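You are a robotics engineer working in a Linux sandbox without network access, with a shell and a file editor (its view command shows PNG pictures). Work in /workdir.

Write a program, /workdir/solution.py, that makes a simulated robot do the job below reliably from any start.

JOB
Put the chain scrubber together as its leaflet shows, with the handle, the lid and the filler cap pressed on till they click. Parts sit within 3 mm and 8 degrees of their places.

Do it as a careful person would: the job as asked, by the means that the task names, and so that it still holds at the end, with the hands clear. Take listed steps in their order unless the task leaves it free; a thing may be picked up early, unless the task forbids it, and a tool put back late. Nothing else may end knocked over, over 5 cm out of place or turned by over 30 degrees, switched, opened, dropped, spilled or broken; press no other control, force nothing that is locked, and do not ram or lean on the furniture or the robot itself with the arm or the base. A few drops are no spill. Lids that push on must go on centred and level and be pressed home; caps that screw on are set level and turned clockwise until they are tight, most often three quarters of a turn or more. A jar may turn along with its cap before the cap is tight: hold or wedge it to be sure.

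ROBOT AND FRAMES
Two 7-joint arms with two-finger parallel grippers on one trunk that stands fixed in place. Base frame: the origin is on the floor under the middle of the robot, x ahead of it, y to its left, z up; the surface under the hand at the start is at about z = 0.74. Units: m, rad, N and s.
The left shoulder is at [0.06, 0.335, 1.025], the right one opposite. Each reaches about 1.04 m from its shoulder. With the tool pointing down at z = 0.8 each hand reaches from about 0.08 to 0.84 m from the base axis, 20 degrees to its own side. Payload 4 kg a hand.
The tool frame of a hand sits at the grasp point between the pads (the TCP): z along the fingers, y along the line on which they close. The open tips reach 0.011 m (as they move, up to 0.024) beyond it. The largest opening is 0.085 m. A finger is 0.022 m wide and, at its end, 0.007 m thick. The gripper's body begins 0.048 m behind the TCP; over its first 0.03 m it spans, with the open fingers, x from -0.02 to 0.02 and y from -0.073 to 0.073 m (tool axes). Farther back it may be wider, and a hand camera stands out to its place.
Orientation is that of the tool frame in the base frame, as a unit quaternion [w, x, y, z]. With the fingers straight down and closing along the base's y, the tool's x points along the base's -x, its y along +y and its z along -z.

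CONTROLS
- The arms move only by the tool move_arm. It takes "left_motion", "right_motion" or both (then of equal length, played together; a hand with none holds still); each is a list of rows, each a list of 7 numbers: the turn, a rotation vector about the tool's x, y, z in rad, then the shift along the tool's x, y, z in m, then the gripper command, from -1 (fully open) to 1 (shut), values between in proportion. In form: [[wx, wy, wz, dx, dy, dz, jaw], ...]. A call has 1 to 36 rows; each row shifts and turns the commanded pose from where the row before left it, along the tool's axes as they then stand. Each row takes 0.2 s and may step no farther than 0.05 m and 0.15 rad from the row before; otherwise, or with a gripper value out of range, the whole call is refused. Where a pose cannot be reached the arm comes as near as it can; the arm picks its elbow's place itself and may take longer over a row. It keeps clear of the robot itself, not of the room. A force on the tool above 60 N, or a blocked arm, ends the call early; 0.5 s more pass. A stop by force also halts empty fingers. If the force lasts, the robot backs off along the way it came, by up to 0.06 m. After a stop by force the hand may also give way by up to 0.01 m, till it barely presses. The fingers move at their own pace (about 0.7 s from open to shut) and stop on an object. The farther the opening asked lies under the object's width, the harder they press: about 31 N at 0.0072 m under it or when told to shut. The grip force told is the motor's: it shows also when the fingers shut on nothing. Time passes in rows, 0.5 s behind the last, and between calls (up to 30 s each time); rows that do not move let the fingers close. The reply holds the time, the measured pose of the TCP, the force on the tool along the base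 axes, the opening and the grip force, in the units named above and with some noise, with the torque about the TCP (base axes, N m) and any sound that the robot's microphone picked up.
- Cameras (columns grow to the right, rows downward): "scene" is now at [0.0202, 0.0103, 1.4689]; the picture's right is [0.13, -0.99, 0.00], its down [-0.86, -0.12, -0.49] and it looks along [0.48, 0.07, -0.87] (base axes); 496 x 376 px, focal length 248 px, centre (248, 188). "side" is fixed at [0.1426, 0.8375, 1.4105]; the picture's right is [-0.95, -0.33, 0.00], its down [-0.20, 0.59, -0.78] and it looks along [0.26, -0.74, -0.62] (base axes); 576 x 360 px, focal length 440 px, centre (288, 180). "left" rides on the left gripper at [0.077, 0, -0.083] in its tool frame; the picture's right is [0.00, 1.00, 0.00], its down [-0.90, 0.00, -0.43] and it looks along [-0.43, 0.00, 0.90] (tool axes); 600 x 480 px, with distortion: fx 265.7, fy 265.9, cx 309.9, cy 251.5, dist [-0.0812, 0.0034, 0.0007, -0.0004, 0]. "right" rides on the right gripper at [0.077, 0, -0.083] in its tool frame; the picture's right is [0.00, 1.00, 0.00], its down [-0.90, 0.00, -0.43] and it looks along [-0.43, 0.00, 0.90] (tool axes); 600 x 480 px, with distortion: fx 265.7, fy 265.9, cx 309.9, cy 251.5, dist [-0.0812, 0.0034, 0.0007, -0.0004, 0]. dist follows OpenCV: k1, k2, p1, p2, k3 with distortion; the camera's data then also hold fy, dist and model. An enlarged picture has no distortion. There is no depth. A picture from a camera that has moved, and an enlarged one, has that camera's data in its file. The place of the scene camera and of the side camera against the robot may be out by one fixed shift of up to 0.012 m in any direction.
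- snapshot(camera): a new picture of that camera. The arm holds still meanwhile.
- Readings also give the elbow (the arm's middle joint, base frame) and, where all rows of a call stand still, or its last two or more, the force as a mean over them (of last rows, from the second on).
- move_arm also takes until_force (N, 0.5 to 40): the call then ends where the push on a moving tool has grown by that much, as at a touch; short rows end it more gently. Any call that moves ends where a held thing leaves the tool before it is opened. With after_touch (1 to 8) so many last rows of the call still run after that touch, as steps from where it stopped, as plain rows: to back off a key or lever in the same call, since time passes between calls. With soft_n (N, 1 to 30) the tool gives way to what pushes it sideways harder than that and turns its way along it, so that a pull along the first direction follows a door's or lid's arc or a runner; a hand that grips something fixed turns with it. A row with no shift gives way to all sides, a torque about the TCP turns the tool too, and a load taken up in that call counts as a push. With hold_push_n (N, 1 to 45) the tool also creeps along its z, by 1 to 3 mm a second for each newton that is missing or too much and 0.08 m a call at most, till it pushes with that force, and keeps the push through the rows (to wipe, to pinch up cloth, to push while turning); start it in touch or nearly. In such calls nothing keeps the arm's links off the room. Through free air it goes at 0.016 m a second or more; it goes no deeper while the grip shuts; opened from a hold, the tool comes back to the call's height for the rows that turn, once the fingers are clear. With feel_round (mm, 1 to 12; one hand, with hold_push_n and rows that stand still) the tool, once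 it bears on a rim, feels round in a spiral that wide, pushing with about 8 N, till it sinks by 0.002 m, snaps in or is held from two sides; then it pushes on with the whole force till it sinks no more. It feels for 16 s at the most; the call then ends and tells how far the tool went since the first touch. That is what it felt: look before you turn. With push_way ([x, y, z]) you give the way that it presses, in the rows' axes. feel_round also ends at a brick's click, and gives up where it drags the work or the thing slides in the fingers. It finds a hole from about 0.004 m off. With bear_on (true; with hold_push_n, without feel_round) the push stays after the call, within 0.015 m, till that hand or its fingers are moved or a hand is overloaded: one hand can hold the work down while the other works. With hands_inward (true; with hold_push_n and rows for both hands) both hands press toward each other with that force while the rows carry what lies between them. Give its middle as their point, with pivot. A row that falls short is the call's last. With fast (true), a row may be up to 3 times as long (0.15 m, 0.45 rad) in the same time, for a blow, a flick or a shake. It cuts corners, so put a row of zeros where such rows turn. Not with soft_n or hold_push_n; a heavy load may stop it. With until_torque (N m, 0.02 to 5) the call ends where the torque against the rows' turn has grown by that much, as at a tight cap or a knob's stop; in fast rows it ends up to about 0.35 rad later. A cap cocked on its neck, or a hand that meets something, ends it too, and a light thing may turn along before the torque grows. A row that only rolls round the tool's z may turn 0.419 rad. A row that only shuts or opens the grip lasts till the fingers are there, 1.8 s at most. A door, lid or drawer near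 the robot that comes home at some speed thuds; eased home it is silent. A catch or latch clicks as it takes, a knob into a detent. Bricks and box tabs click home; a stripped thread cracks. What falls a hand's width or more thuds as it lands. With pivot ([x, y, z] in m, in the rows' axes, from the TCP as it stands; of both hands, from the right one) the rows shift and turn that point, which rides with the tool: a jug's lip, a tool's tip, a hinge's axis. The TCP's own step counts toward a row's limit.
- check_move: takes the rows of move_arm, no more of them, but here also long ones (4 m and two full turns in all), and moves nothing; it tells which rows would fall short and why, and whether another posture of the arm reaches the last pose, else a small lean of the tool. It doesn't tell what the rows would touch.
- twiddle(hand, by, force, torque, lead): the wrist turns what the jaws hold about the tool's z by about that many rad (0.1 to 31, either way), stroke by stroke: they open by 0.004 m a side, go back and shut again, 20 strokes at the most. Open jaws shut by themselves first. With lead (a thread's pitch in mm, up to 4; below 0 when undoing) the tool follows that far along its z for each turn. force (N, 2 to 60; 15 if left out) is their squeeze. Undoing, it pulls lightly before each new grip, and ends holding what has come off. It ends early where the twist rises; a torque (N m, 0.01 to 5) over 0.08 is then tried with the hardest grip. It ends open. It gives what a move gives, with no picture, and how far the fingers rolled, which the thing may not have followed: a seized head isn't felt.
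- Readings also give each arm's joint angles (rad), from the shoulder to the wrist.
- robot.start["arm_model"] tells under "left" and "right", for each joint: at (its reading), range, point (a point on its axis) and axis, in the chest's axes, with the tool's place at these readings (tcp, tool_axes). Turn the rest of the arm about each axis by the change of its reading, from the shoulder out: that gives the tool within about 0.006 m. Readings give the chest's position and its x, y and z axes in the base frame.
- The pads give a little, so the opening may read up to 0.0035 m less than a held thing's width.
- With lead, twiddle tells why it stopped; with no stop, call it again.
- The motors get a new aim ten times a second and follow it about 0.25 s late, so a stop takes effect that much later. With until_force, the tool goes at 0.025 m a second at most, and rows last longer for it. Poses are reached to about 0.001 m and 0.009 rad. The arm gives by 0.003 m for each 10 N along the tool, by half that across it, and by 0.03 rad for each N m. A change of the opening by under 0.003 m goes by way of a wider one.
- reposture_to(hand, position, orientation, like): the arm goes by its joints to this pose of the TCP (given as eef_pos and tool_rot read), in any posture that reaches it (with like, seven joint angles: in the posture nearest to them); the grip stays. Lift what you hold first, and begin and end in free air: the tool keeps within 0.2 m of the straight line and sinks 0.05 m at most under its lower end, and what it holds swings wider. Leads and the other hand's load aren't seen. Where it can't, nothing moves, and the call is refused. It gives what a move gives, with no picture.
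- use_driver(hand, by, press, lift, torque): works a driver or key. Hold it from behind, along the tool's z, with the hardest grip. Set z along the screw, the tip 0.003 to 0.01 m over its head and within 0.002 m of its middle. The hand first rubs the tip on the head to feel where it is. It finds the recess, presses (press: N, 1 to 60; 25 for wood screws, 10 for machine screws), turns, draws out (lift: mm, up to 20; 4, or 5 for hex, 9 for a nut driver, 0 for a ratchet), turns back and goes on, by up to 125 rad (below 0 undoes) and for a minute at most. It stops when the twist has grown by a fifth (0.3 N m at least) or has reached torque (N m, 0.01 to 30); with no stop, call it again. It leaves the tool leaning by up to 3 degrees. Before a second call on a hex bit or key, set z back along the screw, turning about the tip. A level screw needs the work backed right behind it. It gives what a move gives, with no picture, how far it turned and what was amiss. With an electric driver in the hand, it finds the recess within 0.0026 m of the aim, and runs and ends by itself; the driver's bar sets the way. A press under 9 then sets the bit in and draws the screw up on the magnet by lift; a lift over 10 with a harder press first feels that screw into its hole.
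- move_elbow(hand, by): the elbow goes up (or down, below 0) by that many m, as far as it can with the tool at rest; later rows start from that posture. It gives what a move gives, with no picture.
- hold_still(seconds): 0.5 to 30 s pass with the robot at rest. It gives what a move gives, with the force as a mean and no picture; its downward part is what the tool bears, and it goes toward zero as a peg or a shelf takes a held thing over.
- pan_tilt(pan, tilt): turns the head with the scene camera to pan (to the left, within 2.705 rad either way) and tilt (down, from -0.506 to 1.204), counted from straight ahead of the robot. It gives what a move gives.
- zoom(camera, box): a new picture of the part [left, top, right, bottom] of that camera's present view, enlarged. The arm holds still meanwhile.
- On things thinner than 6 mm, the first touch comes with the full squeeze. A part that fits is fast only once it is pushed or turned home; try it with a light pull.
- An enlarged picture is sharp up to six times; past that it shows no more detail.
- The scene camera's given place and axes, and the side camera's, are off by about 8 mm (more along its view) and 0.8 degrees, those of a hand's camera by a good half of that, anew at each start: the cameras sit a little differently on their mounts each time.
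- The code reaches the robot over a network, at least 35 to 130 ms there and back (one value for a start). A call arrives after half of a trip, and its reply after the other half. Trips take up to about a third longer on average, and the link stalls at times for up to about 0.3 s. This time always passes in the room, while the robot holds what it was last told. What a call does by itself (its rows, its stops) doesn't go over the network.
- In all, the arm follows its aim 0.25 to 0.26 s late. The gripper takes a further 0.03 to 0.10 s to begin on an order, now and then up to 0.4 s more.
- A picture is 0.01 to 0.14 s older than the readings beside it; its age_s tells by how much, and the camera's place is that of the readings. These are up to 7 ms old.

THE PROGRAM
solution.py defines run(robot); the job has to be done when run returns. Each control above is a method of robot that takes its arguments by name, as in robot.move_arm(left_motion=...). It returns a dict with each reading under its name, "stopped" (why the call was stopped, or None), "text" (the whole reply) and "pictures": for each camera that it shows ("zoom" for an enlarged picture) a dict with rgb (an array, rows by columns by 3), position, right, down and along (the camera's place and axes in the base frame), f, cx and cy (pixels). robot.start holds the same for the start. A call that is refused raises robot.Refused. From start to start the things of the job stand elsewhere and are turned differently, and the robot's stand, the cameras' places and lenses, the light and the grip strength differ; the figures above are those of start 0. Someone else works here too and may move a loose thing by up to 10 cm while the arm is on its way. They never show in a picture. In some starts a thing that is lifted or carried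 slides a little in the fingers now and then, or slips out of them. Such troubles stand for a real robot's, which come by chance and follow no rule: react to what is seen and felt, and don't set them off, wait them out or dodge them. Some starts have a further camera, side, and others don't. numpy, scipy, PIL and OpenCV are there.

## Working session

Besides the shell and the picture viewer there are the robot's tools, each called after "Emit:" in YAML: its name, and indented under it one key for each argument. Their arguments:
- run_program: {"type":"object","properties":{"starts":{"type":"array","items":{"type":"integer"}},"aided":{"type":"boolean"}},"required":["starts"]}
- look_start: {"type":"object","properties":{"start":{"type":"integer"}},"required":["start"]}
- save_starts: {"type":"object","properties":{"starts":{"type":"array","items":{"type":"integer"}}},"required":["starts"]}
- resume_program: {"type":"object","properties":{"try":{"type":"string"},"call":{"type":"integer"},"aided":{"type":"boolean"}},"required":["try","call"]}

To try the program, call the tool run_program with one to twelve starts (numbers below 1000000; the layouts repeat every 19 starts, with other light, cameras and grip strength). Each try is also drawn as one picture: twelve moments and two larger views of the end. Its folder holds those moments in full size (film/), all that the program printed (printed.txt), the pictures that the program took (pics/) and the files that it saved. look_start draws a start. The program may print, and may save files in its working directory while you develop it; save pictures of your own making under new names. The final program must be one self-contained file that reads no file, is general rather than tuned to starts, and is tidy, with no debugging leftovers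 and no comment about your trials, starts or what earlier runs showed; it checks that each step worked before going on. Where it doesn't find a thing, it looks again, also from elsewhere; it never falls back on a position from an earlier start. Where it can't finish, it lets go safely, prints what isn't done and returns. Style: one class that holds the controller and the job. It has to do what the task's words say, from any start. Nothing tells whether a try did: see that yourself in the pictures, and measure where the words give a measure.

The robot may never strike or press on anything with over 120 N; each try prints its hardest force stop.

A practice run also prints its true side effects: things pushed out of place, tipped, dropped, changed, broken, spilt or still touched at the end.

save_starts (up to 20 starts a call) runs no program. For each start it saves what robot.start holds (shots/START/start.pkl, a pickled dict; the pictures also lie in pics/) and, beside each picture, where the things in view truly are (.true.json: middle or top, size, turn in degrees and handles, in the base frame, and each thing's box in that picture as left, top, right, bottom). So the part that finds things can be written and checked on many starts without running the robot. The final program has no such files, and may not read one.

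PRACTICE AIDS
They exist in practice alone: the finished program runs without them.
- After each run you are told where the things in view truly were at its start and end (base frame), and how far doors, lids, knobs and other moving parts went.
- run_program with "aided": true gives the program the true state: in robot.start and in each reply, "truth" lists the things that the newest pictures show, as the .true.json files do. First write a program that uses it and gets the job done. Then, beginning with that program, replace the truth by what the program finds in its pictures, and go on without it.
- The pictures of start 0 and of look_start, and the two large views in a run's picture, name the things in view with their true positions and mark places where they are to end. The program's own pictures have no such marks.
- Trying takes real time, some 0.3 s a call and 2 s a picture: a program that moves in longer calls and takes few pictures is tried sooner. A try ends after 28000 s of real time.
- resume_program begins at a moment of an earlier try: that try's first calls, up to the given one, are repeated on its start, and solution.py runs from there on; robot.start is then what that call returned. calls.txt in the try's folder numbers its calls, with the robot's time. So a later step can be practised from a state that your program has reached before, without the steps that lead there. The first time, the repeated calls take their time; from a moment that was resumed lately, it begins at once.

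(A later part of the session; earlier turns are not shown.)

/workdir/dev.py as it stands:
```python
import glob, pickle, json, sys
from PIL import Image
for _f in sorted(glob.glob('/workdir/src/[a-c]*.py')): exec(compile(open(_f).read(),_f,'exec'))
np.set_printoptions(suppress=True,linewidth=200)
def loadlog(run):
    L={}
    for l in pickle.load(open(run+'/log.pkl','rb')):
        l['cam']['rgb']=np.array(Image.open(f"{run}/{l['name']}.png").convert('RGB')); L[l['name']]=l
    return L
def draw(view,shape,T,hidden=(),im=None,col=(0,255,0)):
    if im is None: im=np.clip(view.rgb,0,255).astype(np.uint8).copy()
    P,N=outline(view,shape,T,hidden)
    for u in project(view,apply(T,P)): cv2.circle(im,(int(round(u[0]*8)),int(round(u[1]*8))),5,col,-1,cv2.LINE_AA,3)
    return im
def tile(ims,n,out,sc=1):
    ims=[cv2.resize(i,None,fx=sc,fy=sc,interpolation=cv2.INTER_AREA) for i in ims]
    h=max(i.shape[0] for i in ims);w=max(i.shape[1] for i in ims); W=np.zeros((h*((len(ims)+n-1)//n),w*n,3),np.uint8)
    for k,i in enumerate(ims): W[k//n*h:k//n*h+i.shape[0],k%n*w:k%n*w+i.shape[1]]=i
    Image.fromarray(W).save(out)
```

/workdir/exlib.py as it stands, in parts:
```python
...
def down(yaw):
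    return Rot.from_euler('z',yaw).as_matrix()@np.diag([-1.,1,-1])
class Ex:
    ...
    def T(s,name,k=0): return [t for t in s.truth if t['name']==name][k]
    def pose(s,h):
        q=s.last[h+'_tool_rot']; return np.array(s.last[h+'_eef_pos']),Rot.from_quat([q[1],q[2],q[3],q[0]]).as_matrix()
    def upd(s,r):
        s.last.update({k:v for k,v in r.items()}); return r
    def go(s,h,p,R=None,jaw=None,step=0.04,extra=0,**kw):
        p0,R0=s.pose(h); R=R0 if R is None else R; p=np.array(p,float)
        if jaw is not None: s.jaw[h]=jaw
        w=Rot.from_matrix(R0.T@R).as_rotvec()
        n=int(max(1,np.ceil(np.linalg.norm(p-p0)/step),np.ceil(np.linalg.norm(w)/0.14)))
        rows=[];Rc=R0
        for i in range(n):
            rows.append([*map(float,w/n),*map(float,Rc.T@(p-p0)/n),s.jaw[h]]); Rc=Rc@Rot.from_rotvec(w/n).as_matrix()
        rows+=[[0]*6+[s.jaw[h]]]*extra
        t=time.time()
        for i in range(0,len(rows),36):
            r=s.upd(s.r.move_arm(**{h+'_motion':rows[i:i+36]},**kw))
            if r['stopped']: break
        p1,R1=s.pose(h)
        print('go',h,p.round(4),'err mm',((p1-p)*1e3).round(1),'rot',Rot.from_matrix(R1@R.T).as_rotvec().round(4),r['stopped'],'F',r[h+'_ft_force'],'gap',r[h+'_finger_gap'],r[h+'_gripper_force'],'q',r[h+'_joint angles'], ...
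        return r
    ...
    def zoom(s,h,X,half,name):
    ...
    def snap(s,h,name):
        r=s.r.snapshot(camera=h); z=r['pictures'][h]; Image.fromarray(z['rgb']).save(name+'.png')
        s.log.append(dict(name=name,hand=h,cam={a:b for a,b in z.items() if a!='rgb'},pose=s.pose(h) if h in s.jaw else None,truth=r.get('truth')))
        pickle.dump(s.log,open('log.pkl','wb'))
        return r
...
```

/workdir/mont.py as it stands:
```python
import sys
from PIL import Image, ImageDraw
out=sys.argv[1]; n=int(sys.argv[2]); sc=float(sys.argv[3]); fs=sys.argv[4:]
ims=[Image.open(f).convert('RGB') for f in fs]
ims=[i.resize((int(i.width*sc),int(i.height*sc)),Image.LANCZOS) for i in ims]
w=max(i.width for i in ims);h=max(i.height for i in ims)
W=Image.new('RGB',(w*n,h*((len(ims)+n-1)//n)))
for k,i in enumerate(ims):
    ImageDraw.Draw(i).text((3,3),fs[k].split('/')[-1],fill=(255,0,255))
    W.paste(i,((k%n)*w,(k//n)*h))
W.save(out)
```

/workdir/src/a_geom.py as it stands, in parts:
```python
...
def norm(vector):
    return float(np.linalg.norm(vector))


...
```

View /workdir/v/a.png

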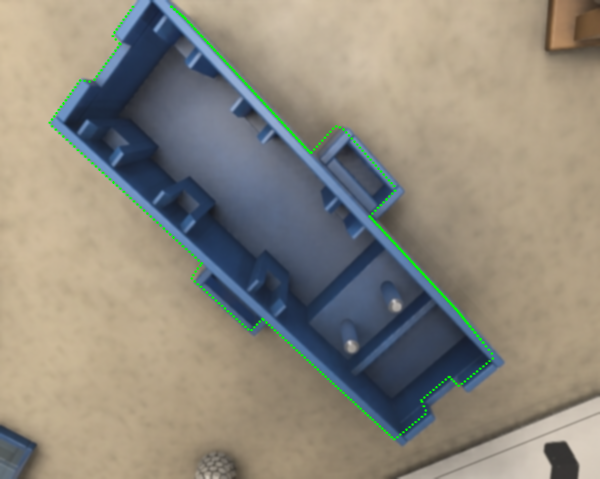

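```bash
cd /workdir
cat exlib.py > solution.py; cat >> solution.py <<'E'
def run(robot):
    e=Ex(robot); D=np.radians; h='right'; rng=np.random.default_rng(0); rec=[]
    e.go('left',[0.3,0.55,1.05],down(0))
    def err(P,R0):
        p,R=e.pose(h); return P-p,Rot.from_matrix(R0@R.T).as_rotvec(),R
    for trial in range(20):
        P=np.array([0.37,-0.05,0.86])+rng.uniform(-1,1,3)*[0.06,0.1,0.01]; R0=down(rng.uniform(-2,0)); mode=trial%4
        e.go(h,P,R0,extra=2); out=[]
        for i in range(8):
            d,w,R=err(P,R0); out.append(f'({d[0]*1e3:.1f} {d[1]*1e3:.1f} {d[2]*1e3:.1f}|{np.linalg.norm(w)*1e3:.0f})')
            row=np.r_[R.T@w,R.T@d]
            if mode in(1,3): row[:3]=0
            if mode==2: rows=[[*map(float,row/4),-1]]*4
            elif mode==3: rows=[[*map(float,row*0.6),-1]]
            else: rows=[[*map(float,row),-1]]
            e.upd(robot.move_arm(right_motion=rows)); rec.append((trial,rows,e.last['right_joint angles'],e.pose(h)))
        print('M',mode,' '.join(out)); out=[]
        for i in range(5):
            e.upd(robot.move_arm(right_motion=[[0,0,0,0,0,0.001,-1]]*2,until_force=5)); d,w,R=err(P,R0); out.append(f'({d[0]*1e3:.1f} {d[1]*1e3:.1f} {d[2]*1e3:.1f}|{np.linalg.norm(w)*1e3:.0f})')
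        print('   down',' '.join(out))
    pickle.dump(rec,open('rec.pkl','wb')); print('.'*3000)
E
```

```text
(no output)
```

Emit:
run_program:
  starts: [11]
  aided: true

```text
start 11: the program ran to its end; ended at 291 s after 281 calls; force stops 0; side effects: none; picture: runs/007_start11/film.png
truly, at the start (base frame, m): scrubber body middle [0.425, 0.096, 0.766], turned -164.0 degrees; brush wheel middle [0.449, 0.338, 0.765], turned -114.0 degrees; brush wheel middle [0.422, 0.276, 0.765], turned -114.0 degrees; guide roller middle [0.398, 0.223, 0.765], turned -114.0 degrees; side brush middle [0.366, -0.024, 0.75], turned -78.0 degrees; side brush middle [0.503, 0.01, 0.75], turned 160.0 degrees; wiper pad middle [0.323, 0.252, 0.754], turned 111.0 degrees; swarf magnet middle [0.547, 0.349, 0.751], turned 104.0 degrees; scrubber handle middle [0.354, -0.125, 0.76], turned -161.0 degrees; scrubber lid middle [0.462, -0.137, 0.751], turned -64.0 degrees; filler cap middle [0.522, -0.266, 0.748], turned -141.0 degrees; brush stand middle [0.425, 0.283, 0.754], turned -114.0 degrees; leaflet middle [0.643, 0.099, 0.873], turned -93.0 degrees; scrap tray middle [0.433, 0.565, 0.754], turned -90.0 degrees
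truly, at the end (base frame, m): scrubber body middle [0.425, 0.096, 0.766], turned -164.0 degrees; brush wheel middle [0.449, 0.338, 0.765], turned -114.0 degrees; brush wheel middle [0.422, 0.276, 0.765], turned -114.0 degrees; guide roller middle [0.398, 0.223, 0.765], turned -114.0 degrees; side brush middle [0.366, -0.024, 0.75], turned -78.0 degrees; side brush middle [0.503, 0.01, 0.75], turned 160.0 degrees; wiper pad middle [0.323, 0.252, 0.754], turned 111.0 degrees; swarf magnet middle [0.547, 0.349, 0.751], turned 104.0 degrees; scrubber handle middle [0.354, -0.125, 0.76], turned -161.0 degrees; scrubber lid middle [0.462, -0.137, 0.751], turned -64.0 degrees; filler cap middle [0.522, -0.266, 0.748], turned -141.0 degrees; leaflet middle [0.643, 0.099, 0.873], turned -93.0 degrees; brush stand middle [0.425, 0.283, 0.754], turned -114.0 degrees; scrap tray middle [0.433, 0.565, 0.754], turned -90.0 degrees; new gear middle [0.483, 0.655, 0.746], turned -90.0 degrees
...........................................................................................................................................................................................................................................................................................................................................................................................................................................................................................................................................................................................................................................................................................................................................................................................................................................................................................................................................................................................................................................................................................................................................................................................................................................................................................................................................................................................................................................................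........................................................................................................................................................................................................................................................................................................................................................................................................................................................................................................................................................................................................................................................................................................................................................................................................................................................................................................................................................................................................................................................................................................................................
```

```bash
cd /workdir; grep -E '^M|down' runs/007_start11/printed.txt
```

```text
M 0 (0.3 0.2 0.0|3) (-0.4 -0.4 0.4|2) (-0.5 -0.3 -1.0|3) (0.5 0.8 0.0|9) (-0.6 -0.2 0.0|3) (-0.2 0.3 -0.2|3) (-0.1 0.3 0.1|0) (0.3 -0.5 0.1|0)
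   down (0.2 0.2 2.4|0) (0.8 0.1 4.5|0) (0.8 -0.1 7.0|0) (0.3 -0.1 7.9|0) (1.4 -0.2 10.4|0)
M 1 (-1.5 0.3 -0.4|4) (0.6 0.1 -0.8|4) (0.3 0.1 0.4|4) (-0.9 -0.0 -0.2|4) (0.4 -0.2 -0.4|4) (0.4 -0.1 0.3|4) (-0.6 1.0 -0.5|4) (0.6 -0.0 0.8|4)
   down (-0.7 -0.2 2.0|4) (0.2 -0.5 4.1|4) (-0.8 -0.3 6.1|4) (-1.0 -0.3 8.0|4) (-0.6 -0.4 9.5|4)
M 2 (0.7 0.5 0.7|5) (-0.7 -0.4 -0.6|3) (0.1 -0.3 -0.3|3) (0.0 -0.4 0.9|6) (0.2 -0.4 0.0|4) (0.1 0.5 -0.4|4) (0.3 0.1 -0.5|8) (-0.4 0.7 0.7|5)
   down (0.4 0.2 0.7|5) (0.2 -0.2 3.4|5) (-0.9 0.0 5.6|5) (-0.8 -0.3 7.7|5) (-0.6 -0.3 9.9|5)
M 3 (1.8 0.1 -1.6|5) (0.5 -0.3 -0.1|6) (-0.7 -0.2 -0.0|6) (-0.6 -0.3 -0.0|7) (-0.7 -0.3 -0.0|7) (0.5 -0.2 0.1|5) (0.5 1.0 0.8|4) (-0.6 -0.3 -0.2|5)
   down (0.2 0.0 1.3|5) (-0.6 0.0 3.6|5) (-0.2 0.6 6.2|5) (0.3 0.3 8.4|5) (-0.2 0.3 10.0|5)
M 0 (0.2 -0.1 -0.4|2) (0.2 -0.0 -0.5|2) (0.4 0.4 0.6|11) (0.1 -0.7 -0.2|3) (0.1 0.3 -0.0|8) (-1.2 0.3 -0.2|2) (1.3 -0.4 0.3|6) (-0.7 -0.3 -0.6|3)
   down (0.5 0.9 1.8|2) (0.4 0.4 3.9|2) (0.5 0.6 6.4|2) (0.4 0.8 9.6|2) (0.6 0.8 10.5|2)
M 1 (-0.5 -2.3 1.3|7) (-0.1 0.7 -0.1|8) (-0.2 0.5 0.1|8) (0.9 1.0 -1.0|7) (0.1 -0.2 1.3|7) (-1.1 -0.1 -1.2|8) (0.4 -0.2 0.5|7) (0.2 -0.2 0.4|8)
   down (-0.1 0.8 0.8|7) (0.1 1.4 3.7|7) (-0.1 1.6 5.6|7) (-0.0 0.7 7.7|8) (0.1 0.7 8.7|8)
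M 2 (0.5 0.9 0.4|8) (-0.7 -0.6 0.1|4) (-0.5 -0.6 0.5|8) (0.5 -0.1 0.3|6) (0.5 0.1 0.2|4) (-0.4 -0.6 -0.9|6) (0.1 0.1 -0.6|9) (0.2 -0.2 0.4|4)
   down (-0.2 0.3 2.8|6) (-0.5 0.4 4.3|6) (-0.4 0.4 6.8|6) (-0.3 0.3 8.0|6) (-0.5 0.2 10.1|6)
M 3 (-0.6 0.3 0.1|4) (0.7 -0.7 0.5|4) (-0.5 0.6 0.4|4) (-0.2 -0.5 -1.2|4) (1.0 0.5 0.8|4) (-0.2 -0.4 -0.5|4) (-0.3 -0.4 0.7|4) (-0.3 0.7 -0.6|4)
   down (0.8 -0.4 1.7|4) (0.9 -0.5 3.8|4) (0.4 0.5 6.2|4) (0.7 0.6 7.9|4) (0.2 0.3 10.3|4)
M 0 (-0.2 0.6 -0.5|5) (0.8 -0.5 0.7|3) (-0.4 0.8 -0.7|5) (-0.9 -1.2 0.5|3) (0.5 -0.0 -0.9|7) (0.4 0.1 0.0|3) (0.6 0.4 0.0|10) (-0.8 -0.9 0.0|4)
   down (0.3 0.3 2.3|4) (0.3 0.1 4.4|4) (0.2 -0.7 6.5|4) (0.2 -0.0 8.7|4) (0.5 -0.1 11.3|4)
M 1 (0.8 0.1 -1.0|8) (-0.4 0.4 -0.1|8) (-0.3 0.3 -0.0|8) (-0.3 -0.9 -0.1|8) (-0.3 0.2 0.1|8) (-0.3 0.1 -0.0|8) (-0.3 0.1 0.1|8) (-0.3 0.1 0.1|8)
   down (0.6 -0.0 1.9|8) (1.4 0.1 4.2|8) (1.3 -0.4 5.2|8) (1.0 -0.4 7.9|8) (1.0 0.5 8.8|8)
M 2 (-1.4 -0.1 -0.6|6) (0.4 -0.3 1.6|6) (0.6 -0.5 0.3|6) (0.8 0.6 -0.4|6) (-0.8 0.5 0.5|6) (0.6 -0.8 0.3|6) (-0.5 -0.2 -0.2|6) (0.7 -0.3 -0.2|6)
   down (-0.5 -0.2 3.5|7) (-0.4 -0.3 4.2|7) (-0.2 0.8 6.4|7) (-0.5 0.4 8.6|7) (0.6 0.5 10.1|7)
M 3 (-1.5 -0.5 1.2|6) (-0.6 0.9 -0.3|6) (-0.3 -0.3 0.0|6) (-0.3 -0.3 0.1|6) (0.6 0.6 0.0|6) (-0.1 -0.0 0.0|6) (-0.2 -0.0 -0.4|6) (-0.2 -0.0 -0.3|6)
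   down (0.6 -0.2 2.1|6) (0.4 -0.6 4.4|6) (0.6 -0.4 6.3|6) (-0.6 -0.3 7.5|6) (0.1 0.2 9.7|6)
M 0 (0.7 -0.3 -0.5|5) (-0.5 0.0 0.7|3) (-0.4 0.1 -0.6|5) (0.7 -0.3 0.1|5) (0.7 -0.1 0.2|9) (-0.7 -0.1 -0.2|7) (0.4 0.1 -0.3|8) (0.8 0.1 0.8|5)
   down (-0.9 -0.4 2.6|8) (-0.9 -0.4 4.3|8) (-0.8 -0.5 6.4|8) (-1.2 0.4 8.1|8) (-1.5 -0.2 10.4|6)
M 1 (0.1 2.0 1.0|7) (-1.0 -1.3 -0.3|10) (0.6 -1.5 -1.0|9) (0.6 -0.2 -0.9|7) (-0.6 -0.1 -0.1|7) (0.7 1.0 1.4|7) (-0.9 -0.9 -0.7|9) (0.9 0.5 -0.2|7)
   down (-0.5 -0.9 2.1|9) (0.7 0.7 4.2|7) (-0.3 -0.4 4.9|9) (-0.1 0.2 8.0|9) (-0.4 0.0 9.6|9)
M 2 (0.3 1.5 1.7|4) (-1.2 -1.0 -0.8|5) (-0.5 -0.4 -0.3|5) (-0.2 -0.6 -0.3|5) (0.1 0.4 0.1|4) (0.2 -0.8 0.2|5) (-0.1 0.1 -0.7|8) (0.1 0.6 0.4|4)
   down (0.2 0.8 2.0|4) (1.3 0.3 4.4|4) (0.6 -0.1 6.7|4) (0.8 -0.4 8.7|4) (0.8 -0.1 10.8|4)
M 3 (0.6 0.1 -0.8|7) (-0.5 0.3 0.1|6) (-0.4 0.3 0.0|7) (-0.4 0.3 0.0|7) (-0.4 0.3 0.0|7) (-0.3 -0.8 0.1|7) (-0.3 0.3 0.3|7) (0.9 0.2 0.2|7)
   down (0.6 0.1 1.7|6) (0.3 -0.2 4.1|6) (-0.2 -0.4 6.2|6) (-0.2 -0.1 8.3|6) (-0.2 0.0 9.2|6)
M 0 (-0.1 -0.3 0.7|0) (-0.2 -0.2 0.5|0) (-0.2 0.8 -0.7|0) (1.0 -0.2 0.6|0) (-0.2 -0.2 -0.7|0) (-0.2 -0.2 0.4|0) (-0.1 0.7 -0.7|0) (-0.1 -0.1 0.3|0)
   down (-0.1 -0.5 1.7|10) (-0.4 -0.4 4.4|10) (-0.1 -0.4 6.8|10) (-0.3 -0.3 7.7|10) (-0.4 -0.5 10.0|10)
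M 1 (-0.2 -0.2 0.9|7) (-0.2 -0.4 0.1|7) (1.0 0.6 0.3|7) (-0.5 0.3 -0.0|7) (0.9 0.2 0.1|7) (-0.5 0.3 -1.0|7) (-0.3 -0.6 -0.1|7) (-0.3 0.4 -0.0|7)
   down (1.1 -0.5 2.1|7) (0.7 0.3 4.3|7) (0.6 -0.8 6.7|7) (0.2 0.6 7.8|7) (0.4 -0.5 10.2|7)
M 2 (0.7 0.1 -0.2|6) (-0.4 -0.6 0.7|7) (-0.7 -0.8 -0.9|6) (0.0 1.0 -0.2|6) (-0.3 -0.6 0.6|6) (0.1 0.0 -0.2|6) (0.0 0.5 0.3|6) (-0.1 1.1 0.3|6)
   down (0.3 -0.6 1.4|6) (0.0 -1.3 3.8|6) (0.0 -1.4 6.1|6) (1.0 -1.6 7.1|6) (0.9 -1.9 9.4|6)
M 3 (-1.4 1.2 0.4|7) (0.0 0.1 0.3|5) (-0.1 0.2 0.4|5) (-0.1 0.2 0.3|5) (0.0 0.2 -0.7|5) (-0.2 0.0 0.4|5) (-0.1 0.0 0.3|5) (0.0 -0.9 -1.2|5)
   down (0.1 0.3 2.4|5) (0.2 0.0 5.0|5) (0.4 0.0 5.8|5) (0.4 0.0 8.0|5) (0.5 0.0 10.2|5)
```

```bash
cd /workdir
cat exlib.py > solution.py; cat >> solution.py <<'E'
def run(robot):
    e=Ex(robot); D=np.radians
    for h,sg in (('left',1),('right',-1)):
        p,R=e.pose(h); e.go(h,[min(p[0],0.42),p[1],max(p[2],1.03)]); e.go(h,[0.28,sg*0.52,1.03],down(sg*1.2*0))
    r=robot.pan_tilt(pan=0.12,tilt=1.05); r=e.snap('scene','wide'); p=r['pictures']['scene']
    def proj(X):
        d=np.array(X)-p['position']; return np.array([p['cx']+p['f']*(d@p['right'])/(d@p['along']),p['cy']+p['f']*(d@p['down'])/(d@p['along'])])
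    for i,(x,y) in enumerate([(x,y) for x in (0.31,0.54) for y in (-0.27,0.06,0.39)]):
        u,v=proj([x,y,0.75]); w=0.3*p['f']
        r=robot.zoom(camera='scene',box=[int(u-w),int(v-0.758*w),int(u+w),int(v+0.758*w)]); z=r['pictures']['zoom']; Image.fromarray(z['rgb']).save(f't{i}.png')
        e.log.append(dict(name=f't{i}',hand='scene',cam={a:b for a,b in z.items() if a!='rgb'},truth=r.get('truth')))
    pickle.dump(e.log,open('log.pkl','wb'))
E
sed -i "s/^        print('go',h/        if 0: print('go',h/" solution.py
```

```text
(no output)
```

Emit:
run_program:
  starts: [1,3,5,7,13,17]
  aided: true

```text
start 1: the program ran to its end; ended at 10 s after 12 calls; force stops 0; side effects: none; picture: runs/008_start1/film.png
truly, at the start (base frame, m): scrubber body middle [0.402, -0.041, 0.766], turned 7.0 degrees; brush wheel middle [0.493, 0.279, 0.765], turned -89.0 degrees; brush wheel middle [0.495, 0.211, 0.765], turned -89.0 degrees; guide roller middle [0.496, 0.153, 0.765], turned -89.0 degrees; side brush middle [0.35, 0.298, 0.75], turned 120.0 degrees; side brush middle [0.369, 0.155, 0.75], turned -141.0 degrees; wiper pad middle [0.438, 0.404, 0.754], turned -147.0 degrees; swarf magnet middle [0.408, 0.132, 0.751], turned -92.0 degrees; scrubber handle middle [0.423, -0.224, 0.76], turned -108.0 degrees; scrubber lid middle [0.59, -0.211, 0.751], turned 160.0 degrees; filler cap middle [0.436, 0.255, 0.748], turned 99.0 degrees; brush stand middle [0.494, 0.219, 0.754], turned -89.0 degrees; scrap tray middle [0.433, 0.515, 0.754], turned -90.0 degrees; leaflet middle [0.642, 0.088, 0.873], turned -88.0 degrees; new gear middle [0.483, 0.605, 0.746], turned -90.0 degrees; leaflet middle [0.644, 0.72, 0.873], turned -90.0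 degrees
truly, at the end (base frame, m): scrubber body middle [0.402, -0.041, 0.766], turned 7.0 degrees; brush wheel middle [0.493, 0.279, 0.765], turned -89.0 degrees; brush wheel middle [0.495, 0.211, 0.765], turned -89.0 degrees; guide roller middle [0.496, 0.153, 0.765], turned -89.0 degrees; side brush middle [0.35, 0.298, 0.75], turned 120.0 degrees; side brush middle [0.369, 0.155, 0.75], turned -141.0 degrees; wiper pad middle [0.438, 0.404, 0.754], turned -147.0 degrees; swarf magnet middle [0.408, 0.132, 0.751], turned -92.0 degrees; scrubber handle middle [0.423, -0.224, 0.76], turned -108.0 degrees; scrubber lid middle [0.59, -0.211, 0.751], turned 160.0 degrees; filler cap middle [0.436, 0.255, 0.748], turned 99.0 degrees; scrap tray middle [0.433, 0.515, 0.754], turned -90.0 degrees; new gear middle [0.483, 0.605, 0.746], turned -90.0 degrees

start 3: the program ran to its end; ended at 12 s after 12 calls; force stops 0; side effects: none; picture: runs/008_start3/film.png
truly, at the start (base frame, m): scrubber body middle [0.285, -0.088, 0.766], turned -34.0 degrees; brush wheel middle [0.37, 0.205, 0.765], turned -80.0 degrees; brush wheel middle [0.382, 0.138, 0.765], turned -80.0 degrees; guide roller middle [0.392, 0.081, 0.765], turned -80.0 degrees; side brush middle [0.23, 0.103, 0.75], turned -7.0 degrees; side brush middle [0.406, -0.042, 0.75], turned 111.0 degrees; wiper pad middle [0.316, 0.029, 0.754], turned 70.0 degrees; swarf magnet middle [0.45, 0.274, 0.751], turned -54.0 degrees; scrubber handle middle [0.3, -0.387, 0.76], turned -137.0 degrees; scrubber lid middle [0.39, -0.284, 0.751], turned 93.0 degrees; filler cap middle [0.402, -0.096, 0.748], turned 148.0 degrees; leaflet middle [0.542, -0.054, 0.873], turned -91.0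 degrees; brush stand middle [0.38, 0.147, 0.754], turned -80.0 degrees; scrap tray middle [0.333, 0.415, 0.754], turned -90.0 degrees
truly, at the end (base frame, m): scrubber body middle [0.285, -0.088, 0.766], turned -34.0 degrees; brush wheel middle [0.37, 0.205, 0.765], turned -80.0 degrees; brush wheel middle [0.382, 0.138, 0.765], turned -80.0 degrees; guide roller middle [0.392, 0.081, 0.765], turned -80.0 degrees; side brush middle [0.23, 0.103, 0.75], turned -7.0 degrees; side brush middle [0.406, -0.042, 0.75], turned 111.0 degrees; wiper pad middle [0.316, 0.029, 0.754], turned 70.0 degrees; swarf magnet middle [0.45, 0.274, 0.751], turned -54.0 degrees; scrubber handle middle [0.3, -0.387, 0.76], turned -137.0 degrees; scrubber lid middle [0.39, -0.284, 0.751], turned 93.0 degrees; filler cap middle [0.402, -0.096, 0.748], turned 148.0 degrees; new gear middle [0.383, 0.505, 0.746], turned -90.0 degrees; scrap tray middle [0.333, 0.415, 0.754], turned -90.0 degrees; leaflet middle [0.543, 0.62, 0.873], turned -90.0 degrees

start 5: the program ran to its end; ended at 11 s after 12 calls; force stops 0; side effects: none; picture: runs/008_start5/film.png
truly, at the start (base frame, m): scrubber body middle [0.463, -0.047, 0.766], turned 120.0 degrees; brush wheel middle [0.475, 0.257, 0.765], turned -93.0 degrees; brush wheel middle [0.472, 0.189, 0.765], turned -93.0 degrees; guide roller middle [0.469, 0.131, 0.765], turned -93.0 degrees; side brush middle [0.424, 0.072, 0.75], turned -158.0 degrees; side brush middle [0.469, -0.194, 0.75], turned 9.0 degrees; wiper pad middle [0.542, 0.288, 0.754], turned -115.0 degrees; swarf magnet middle [0.623, 0.209, 0.751], turned -99.0 degrees; scrubber handle middle [0.44, -0.333, 0.76], turned -32.0 degrees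; scrubber lid middle [0.537, -0.264, 0.751], turned -90.0 degrees; filler cap middle [0.442, -0.246, 0.748], turned -67.0 degrees; brush stand middle [0.472, 0.197, 0.754], turned -93.0 degrees; leaflet middle [0.685, -0.09, 0.873], turned -88.0 degrees; scrap tray middle [0.483, 0.415, 0.754], turned -90.0 degrees; new gear middle [0.533, 0.505, 0.746], turned -90.0 degrees
truly, at the end (base frame, m): scrubber body middle [0.463, -0.047, 0.766], turned 120.0 degrees; brush wheel middle [0.475, 0.257, 0.765], turned -93.0 degrees; brush wheel middle [0.472, 0.189, 0.765], turned -93.0 degrees; guide roller middle [0.469, 0.131, 0.765], turned -93.0 degrees; side brush middle [0.424, 0.072, 0.75], turned -158.0 degrees; side brush middle [0.469, -0.194, 0.75], turned 9.0 degrees; wiper pad middle [0.542, 0.288, 0.754], turned -115.0 degrees; swarf magnet middle [0.623, 0.209, 0.751], turned -99.0 degrees; scrubber handle middle [0.44, -0.333, 0.76], turned -32.0 degrees; scrubber lid middle [0.537, -0.264, 0.751], turned -90.0 degrees; filler cap middle [0.442, -0.246, 0.748], turned -67.0 degrees; scrap tray middle [0.483, 0.415, 0.754], turned -90.0 degrees; new gear middle [0.533, 0.505, 0.746], turned -90.0 degrees

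start 7: the program ran to its end; ended at 10 s after 12 calls; force stops 0; side effects: none; picture: runs/008_start7/film.png
truly, at the start (base frame, m): scrubber body middle [0.323, 0.015, 0.766], turned -160.0 degrees; brush wheel middle [0.315, 0.344, 0.765], turned -73.0 degrees; brush wheel middle [0.334, 0.279, 0.765], turned -73.0 degrees; guide roller middle [0.351, 0.223, 0.765], turned -73.0 degrees; side brush middle [0.286, 0.128, 0.75], turned 41.0 degrees; side brush middle [0.281, -0.133, 0.75], turned -154.0 degrees; wiper pad middle [0.411, 0.478, 0.754], turned 36.0 degrees; swarf magnet middle [0.449, 0.348, 0.751], turned 114.0 degrees; scrubber handle middle [0.419, -0.311, 0.76], turned -123.0 degrees; scrubber lid middle [0.311, -0.213, 0.751], turned -165.0 degrees; filler cap middle [0.351, -0.106, 0.748], turned 103.0 degrees; leaflet middle [0.538, 0.008, 0.873], turned -88.0 degrees; brush stand middle [0.332, 0.287, 0.754], turned -73.0 degrees; scrap tray middle [0.333, 0.515, 0.754], turned -90.0 degrees; new gear middle [0.383, 0.605, 0.746], turned -90.0 degrees; leaflet middle [0.544, 0.72, 0.873], turned -90.0 degrees
truly, at the end (base frame, m): scrubber body middle [0.323, 0.015, 0.766], turned -160.0 degrees; brush wheel middle [0.315, 0.344, 0.765], turned -73.0 degrees; brush wheel middle [0.334, 0.279, 0.765], turned -73.0 degrees; guide roller middle [0.351, 0.223, 0.765], turned -73.0 degrees; side brush middle [0.286, 0.128, 0.75], turned 41.0 degrees; side brush middle [0.281, -0.133, 0.75], turned -154.0 degrees; wiper pad middle [0.411, 0.478, 0.754], turned 36.0 degrees; swarf magnet middle [0.449, 0.348, 0.751], turned 114.0 degrees; scrubber handle middle [0.419, -0.311, 0.76], turned -123.0 degrees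; scrubber lid middle [0.311, -0.213, 0.751], turned -165.0 degrees; filler cap middle [0.351, -0.106, 0.748], turned 103.0 degrees; scrap tray middle [0.333, 0.515, 0.754], turned -90.0 degrees; new gear middle [0.383, 0.605, 0.746], turned -90.0 degrees; brush stand middle [0.332, 0.287, 0.754], turned -73.0 degrees; leaflet middle [0.544, 0.72, 0.873], turned -90.0 degrees

start 13: the program ran to its end; ended at 10 s after 12 calls; force stops 0; side effects: none; picture: runs/008_start13/film.png
truly, at the start (base frame, m): scrubber body middle [0.427, 0.116, 0.766], turned -99.0 degrees; brush wheel middle [0.445, 0.354, 0.765], turned -92.0 degrees; brush wheel middle [0.443, 0.286, 0.765], turned -92.0 degrees; guide roller middle [0.441, 0.228, 0.765], turned -92.0 degrees; side brush middle [0.572, 0.378, 0.75], turned 174.0 degrees; side brush middle [0.341, 0.053, 0.75], turned -115.0 degrees; wiper pad middle [0.418, 0.413, 0.754], turned 13.0 degrees; swarf magnet middle [0.345, 0.375, 0.751], turned 42.0 degrees; scrubber handle middle [0.418, -0.251, 0.76], turned -94.0 degrees; scrubber lid middle [0.412, -0.086, 0.751], turned -47.0 degrees; filler cap middle [0.337, -0.2, 0.748], turned -43.0 degrees; leaflet middle [0.596, 0.099, 0.873], turned -90.0 degrees; brush stand middle [0.443, 0.295, 0.754], turned -92.0 degrees; scrap tray middle [0.383, 0.565, 0.754], turned -90.0 degrees; new gear middle [0.433, 0.655, 0.746], turned -90.0 degrees
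truly, at the end (base frame, m): scrubber body middle [0.427, 0.116, 0.766], turned -99.0 degrees; brush wheel middle [0.445, 0.354, 0.765], turned -92.0 degrees; brush wheel middle [0.443, 0.286, 0.765], turned -92.0 degrees; guide roller middle [0.441, 0.228, 0.765], turned -92.0 degrees; side brush middle [0.572, 0.378, 0.75], turned 174.0 degrees; side brush middle [0.341, 0.053, 0.75], turned -115.0 degrees; wiper pad middle [0.418, 0.413, 0.754], turned 13.0 degrees; swarf magnet middle [0.345, 0.375, 0.751], turned 42.0 degrees; scrubber handle middle [0.418, -0.251, 0.76], turned -94.0 degrees; scrubber lid middle [0.412, -0.086, 0.751], turned -47.0 degrees; filler cap middle [0.337, -0.2, 0.748], turned -43.0 degrees; scrap tray middle [0.383, 0.565, 0.754], turned -90.0 degrees; new gear middle [0.433, 0.655, 0.746], turned -90.0 degrees; brush stand middle [0.443, 0.295, 0.754], turned -92.0 degrees; leaflet middle [0.594, 0.77, 0.873], turned -90.0 degrees

start 17: the program ran to its end; ended at 12 s after 12 calls; force stops 0; side effects: none; picture: runs/008_start17/film.png
truly, at the start (base frame, m): scrubber body middle [0.401, 0.117, 0.766], turned -95.0 degrees; brush wheel middle [0.449, 0.362, 0.765], turned -91.0 degrees; brush wheel middle [0.448, 0.294, 0.765], turned -91.0 degrees; guide roller middle [0.447, 0.236, 0.765], turned -91.0 degrees; side brush middle [0.514, 0.195, 0.75], turned 164.0 degrees; side brush middle [0.362, 0.232, 0.75], turned -31.0 degrees; wiper pad middle [0.645, 0.361, 0.754], turned 169.0 degrees; swarf magnet middle [0.61, 0.407, 0.751], turned -151.0 degrees; scrubber handle middle [0.504, -0.229, 0.76], turned 98.0 degrees; scrubber lid middle [0.437, -0.086, 0.751], turned 79.0 degrees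; filler cap middle [0.411, -0.203, 0.748], turned 49.0 degrees; leaflet middle [0.646, 0.089, 0.873], turned -92.0 degrees; brush stand middle [0.448, 0.302, 0.754], turned -91.0 degrees
truly, at the end (base frame, m): scrubber body middle [0.401, 0.117, 0.766], turned -95.0 degrees; brush wheel middle [0.449, 0.362, 0.765], turned -91.0 degrees; brush wheel middle [0.448, 0.294, 0.765], turned -91.0 degrees; guide roller middle [0.447, 0.236, 0.765], turned -91.0 degrees; side brush middle [0.514, 0.195, 0.75], turned 164.0 degrees; side brush middle [0.362, 0.232, 0.75], turned -31.0 degrees; wiper pad middle [0.645, 0.361, 0.754], turned 169.0 degrees; swarf magnet middle [0.61, 0.407, 0.751], turned -151.0 degrees; scrubber handle middle [0.504, -0.229, 0.76], turned 98.0 degrees; scrubber lid middle [0.437, -0.086, 0.751], turned 79.0 degrees; filler cap middle [0.411, -0.203, 0.748], turned 49.0 degrees; scrap tray middle [0.433, 0.565, 0.754], turned -90.0 degrees; new gear middle [0.483, 0.655, 0.746], turned -90.0 degrees; brush stand middle [0.448, 0.302, 0.754], turned -91.0 degrees
```

```bash
cd /workdir; ls runs; R=$(ls -d runs/*start7); python3 mont.py v/a.png 4 1 $R/t[543].png $R/wide.png $R/t[210].png runs/*start13/t2.png
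```

```text
002_start11
003_start11
004_start11
005_start11
006_start11
007_start11
008_start1
008_start13
008_start17
008_start3
008_start5
008_start7
```

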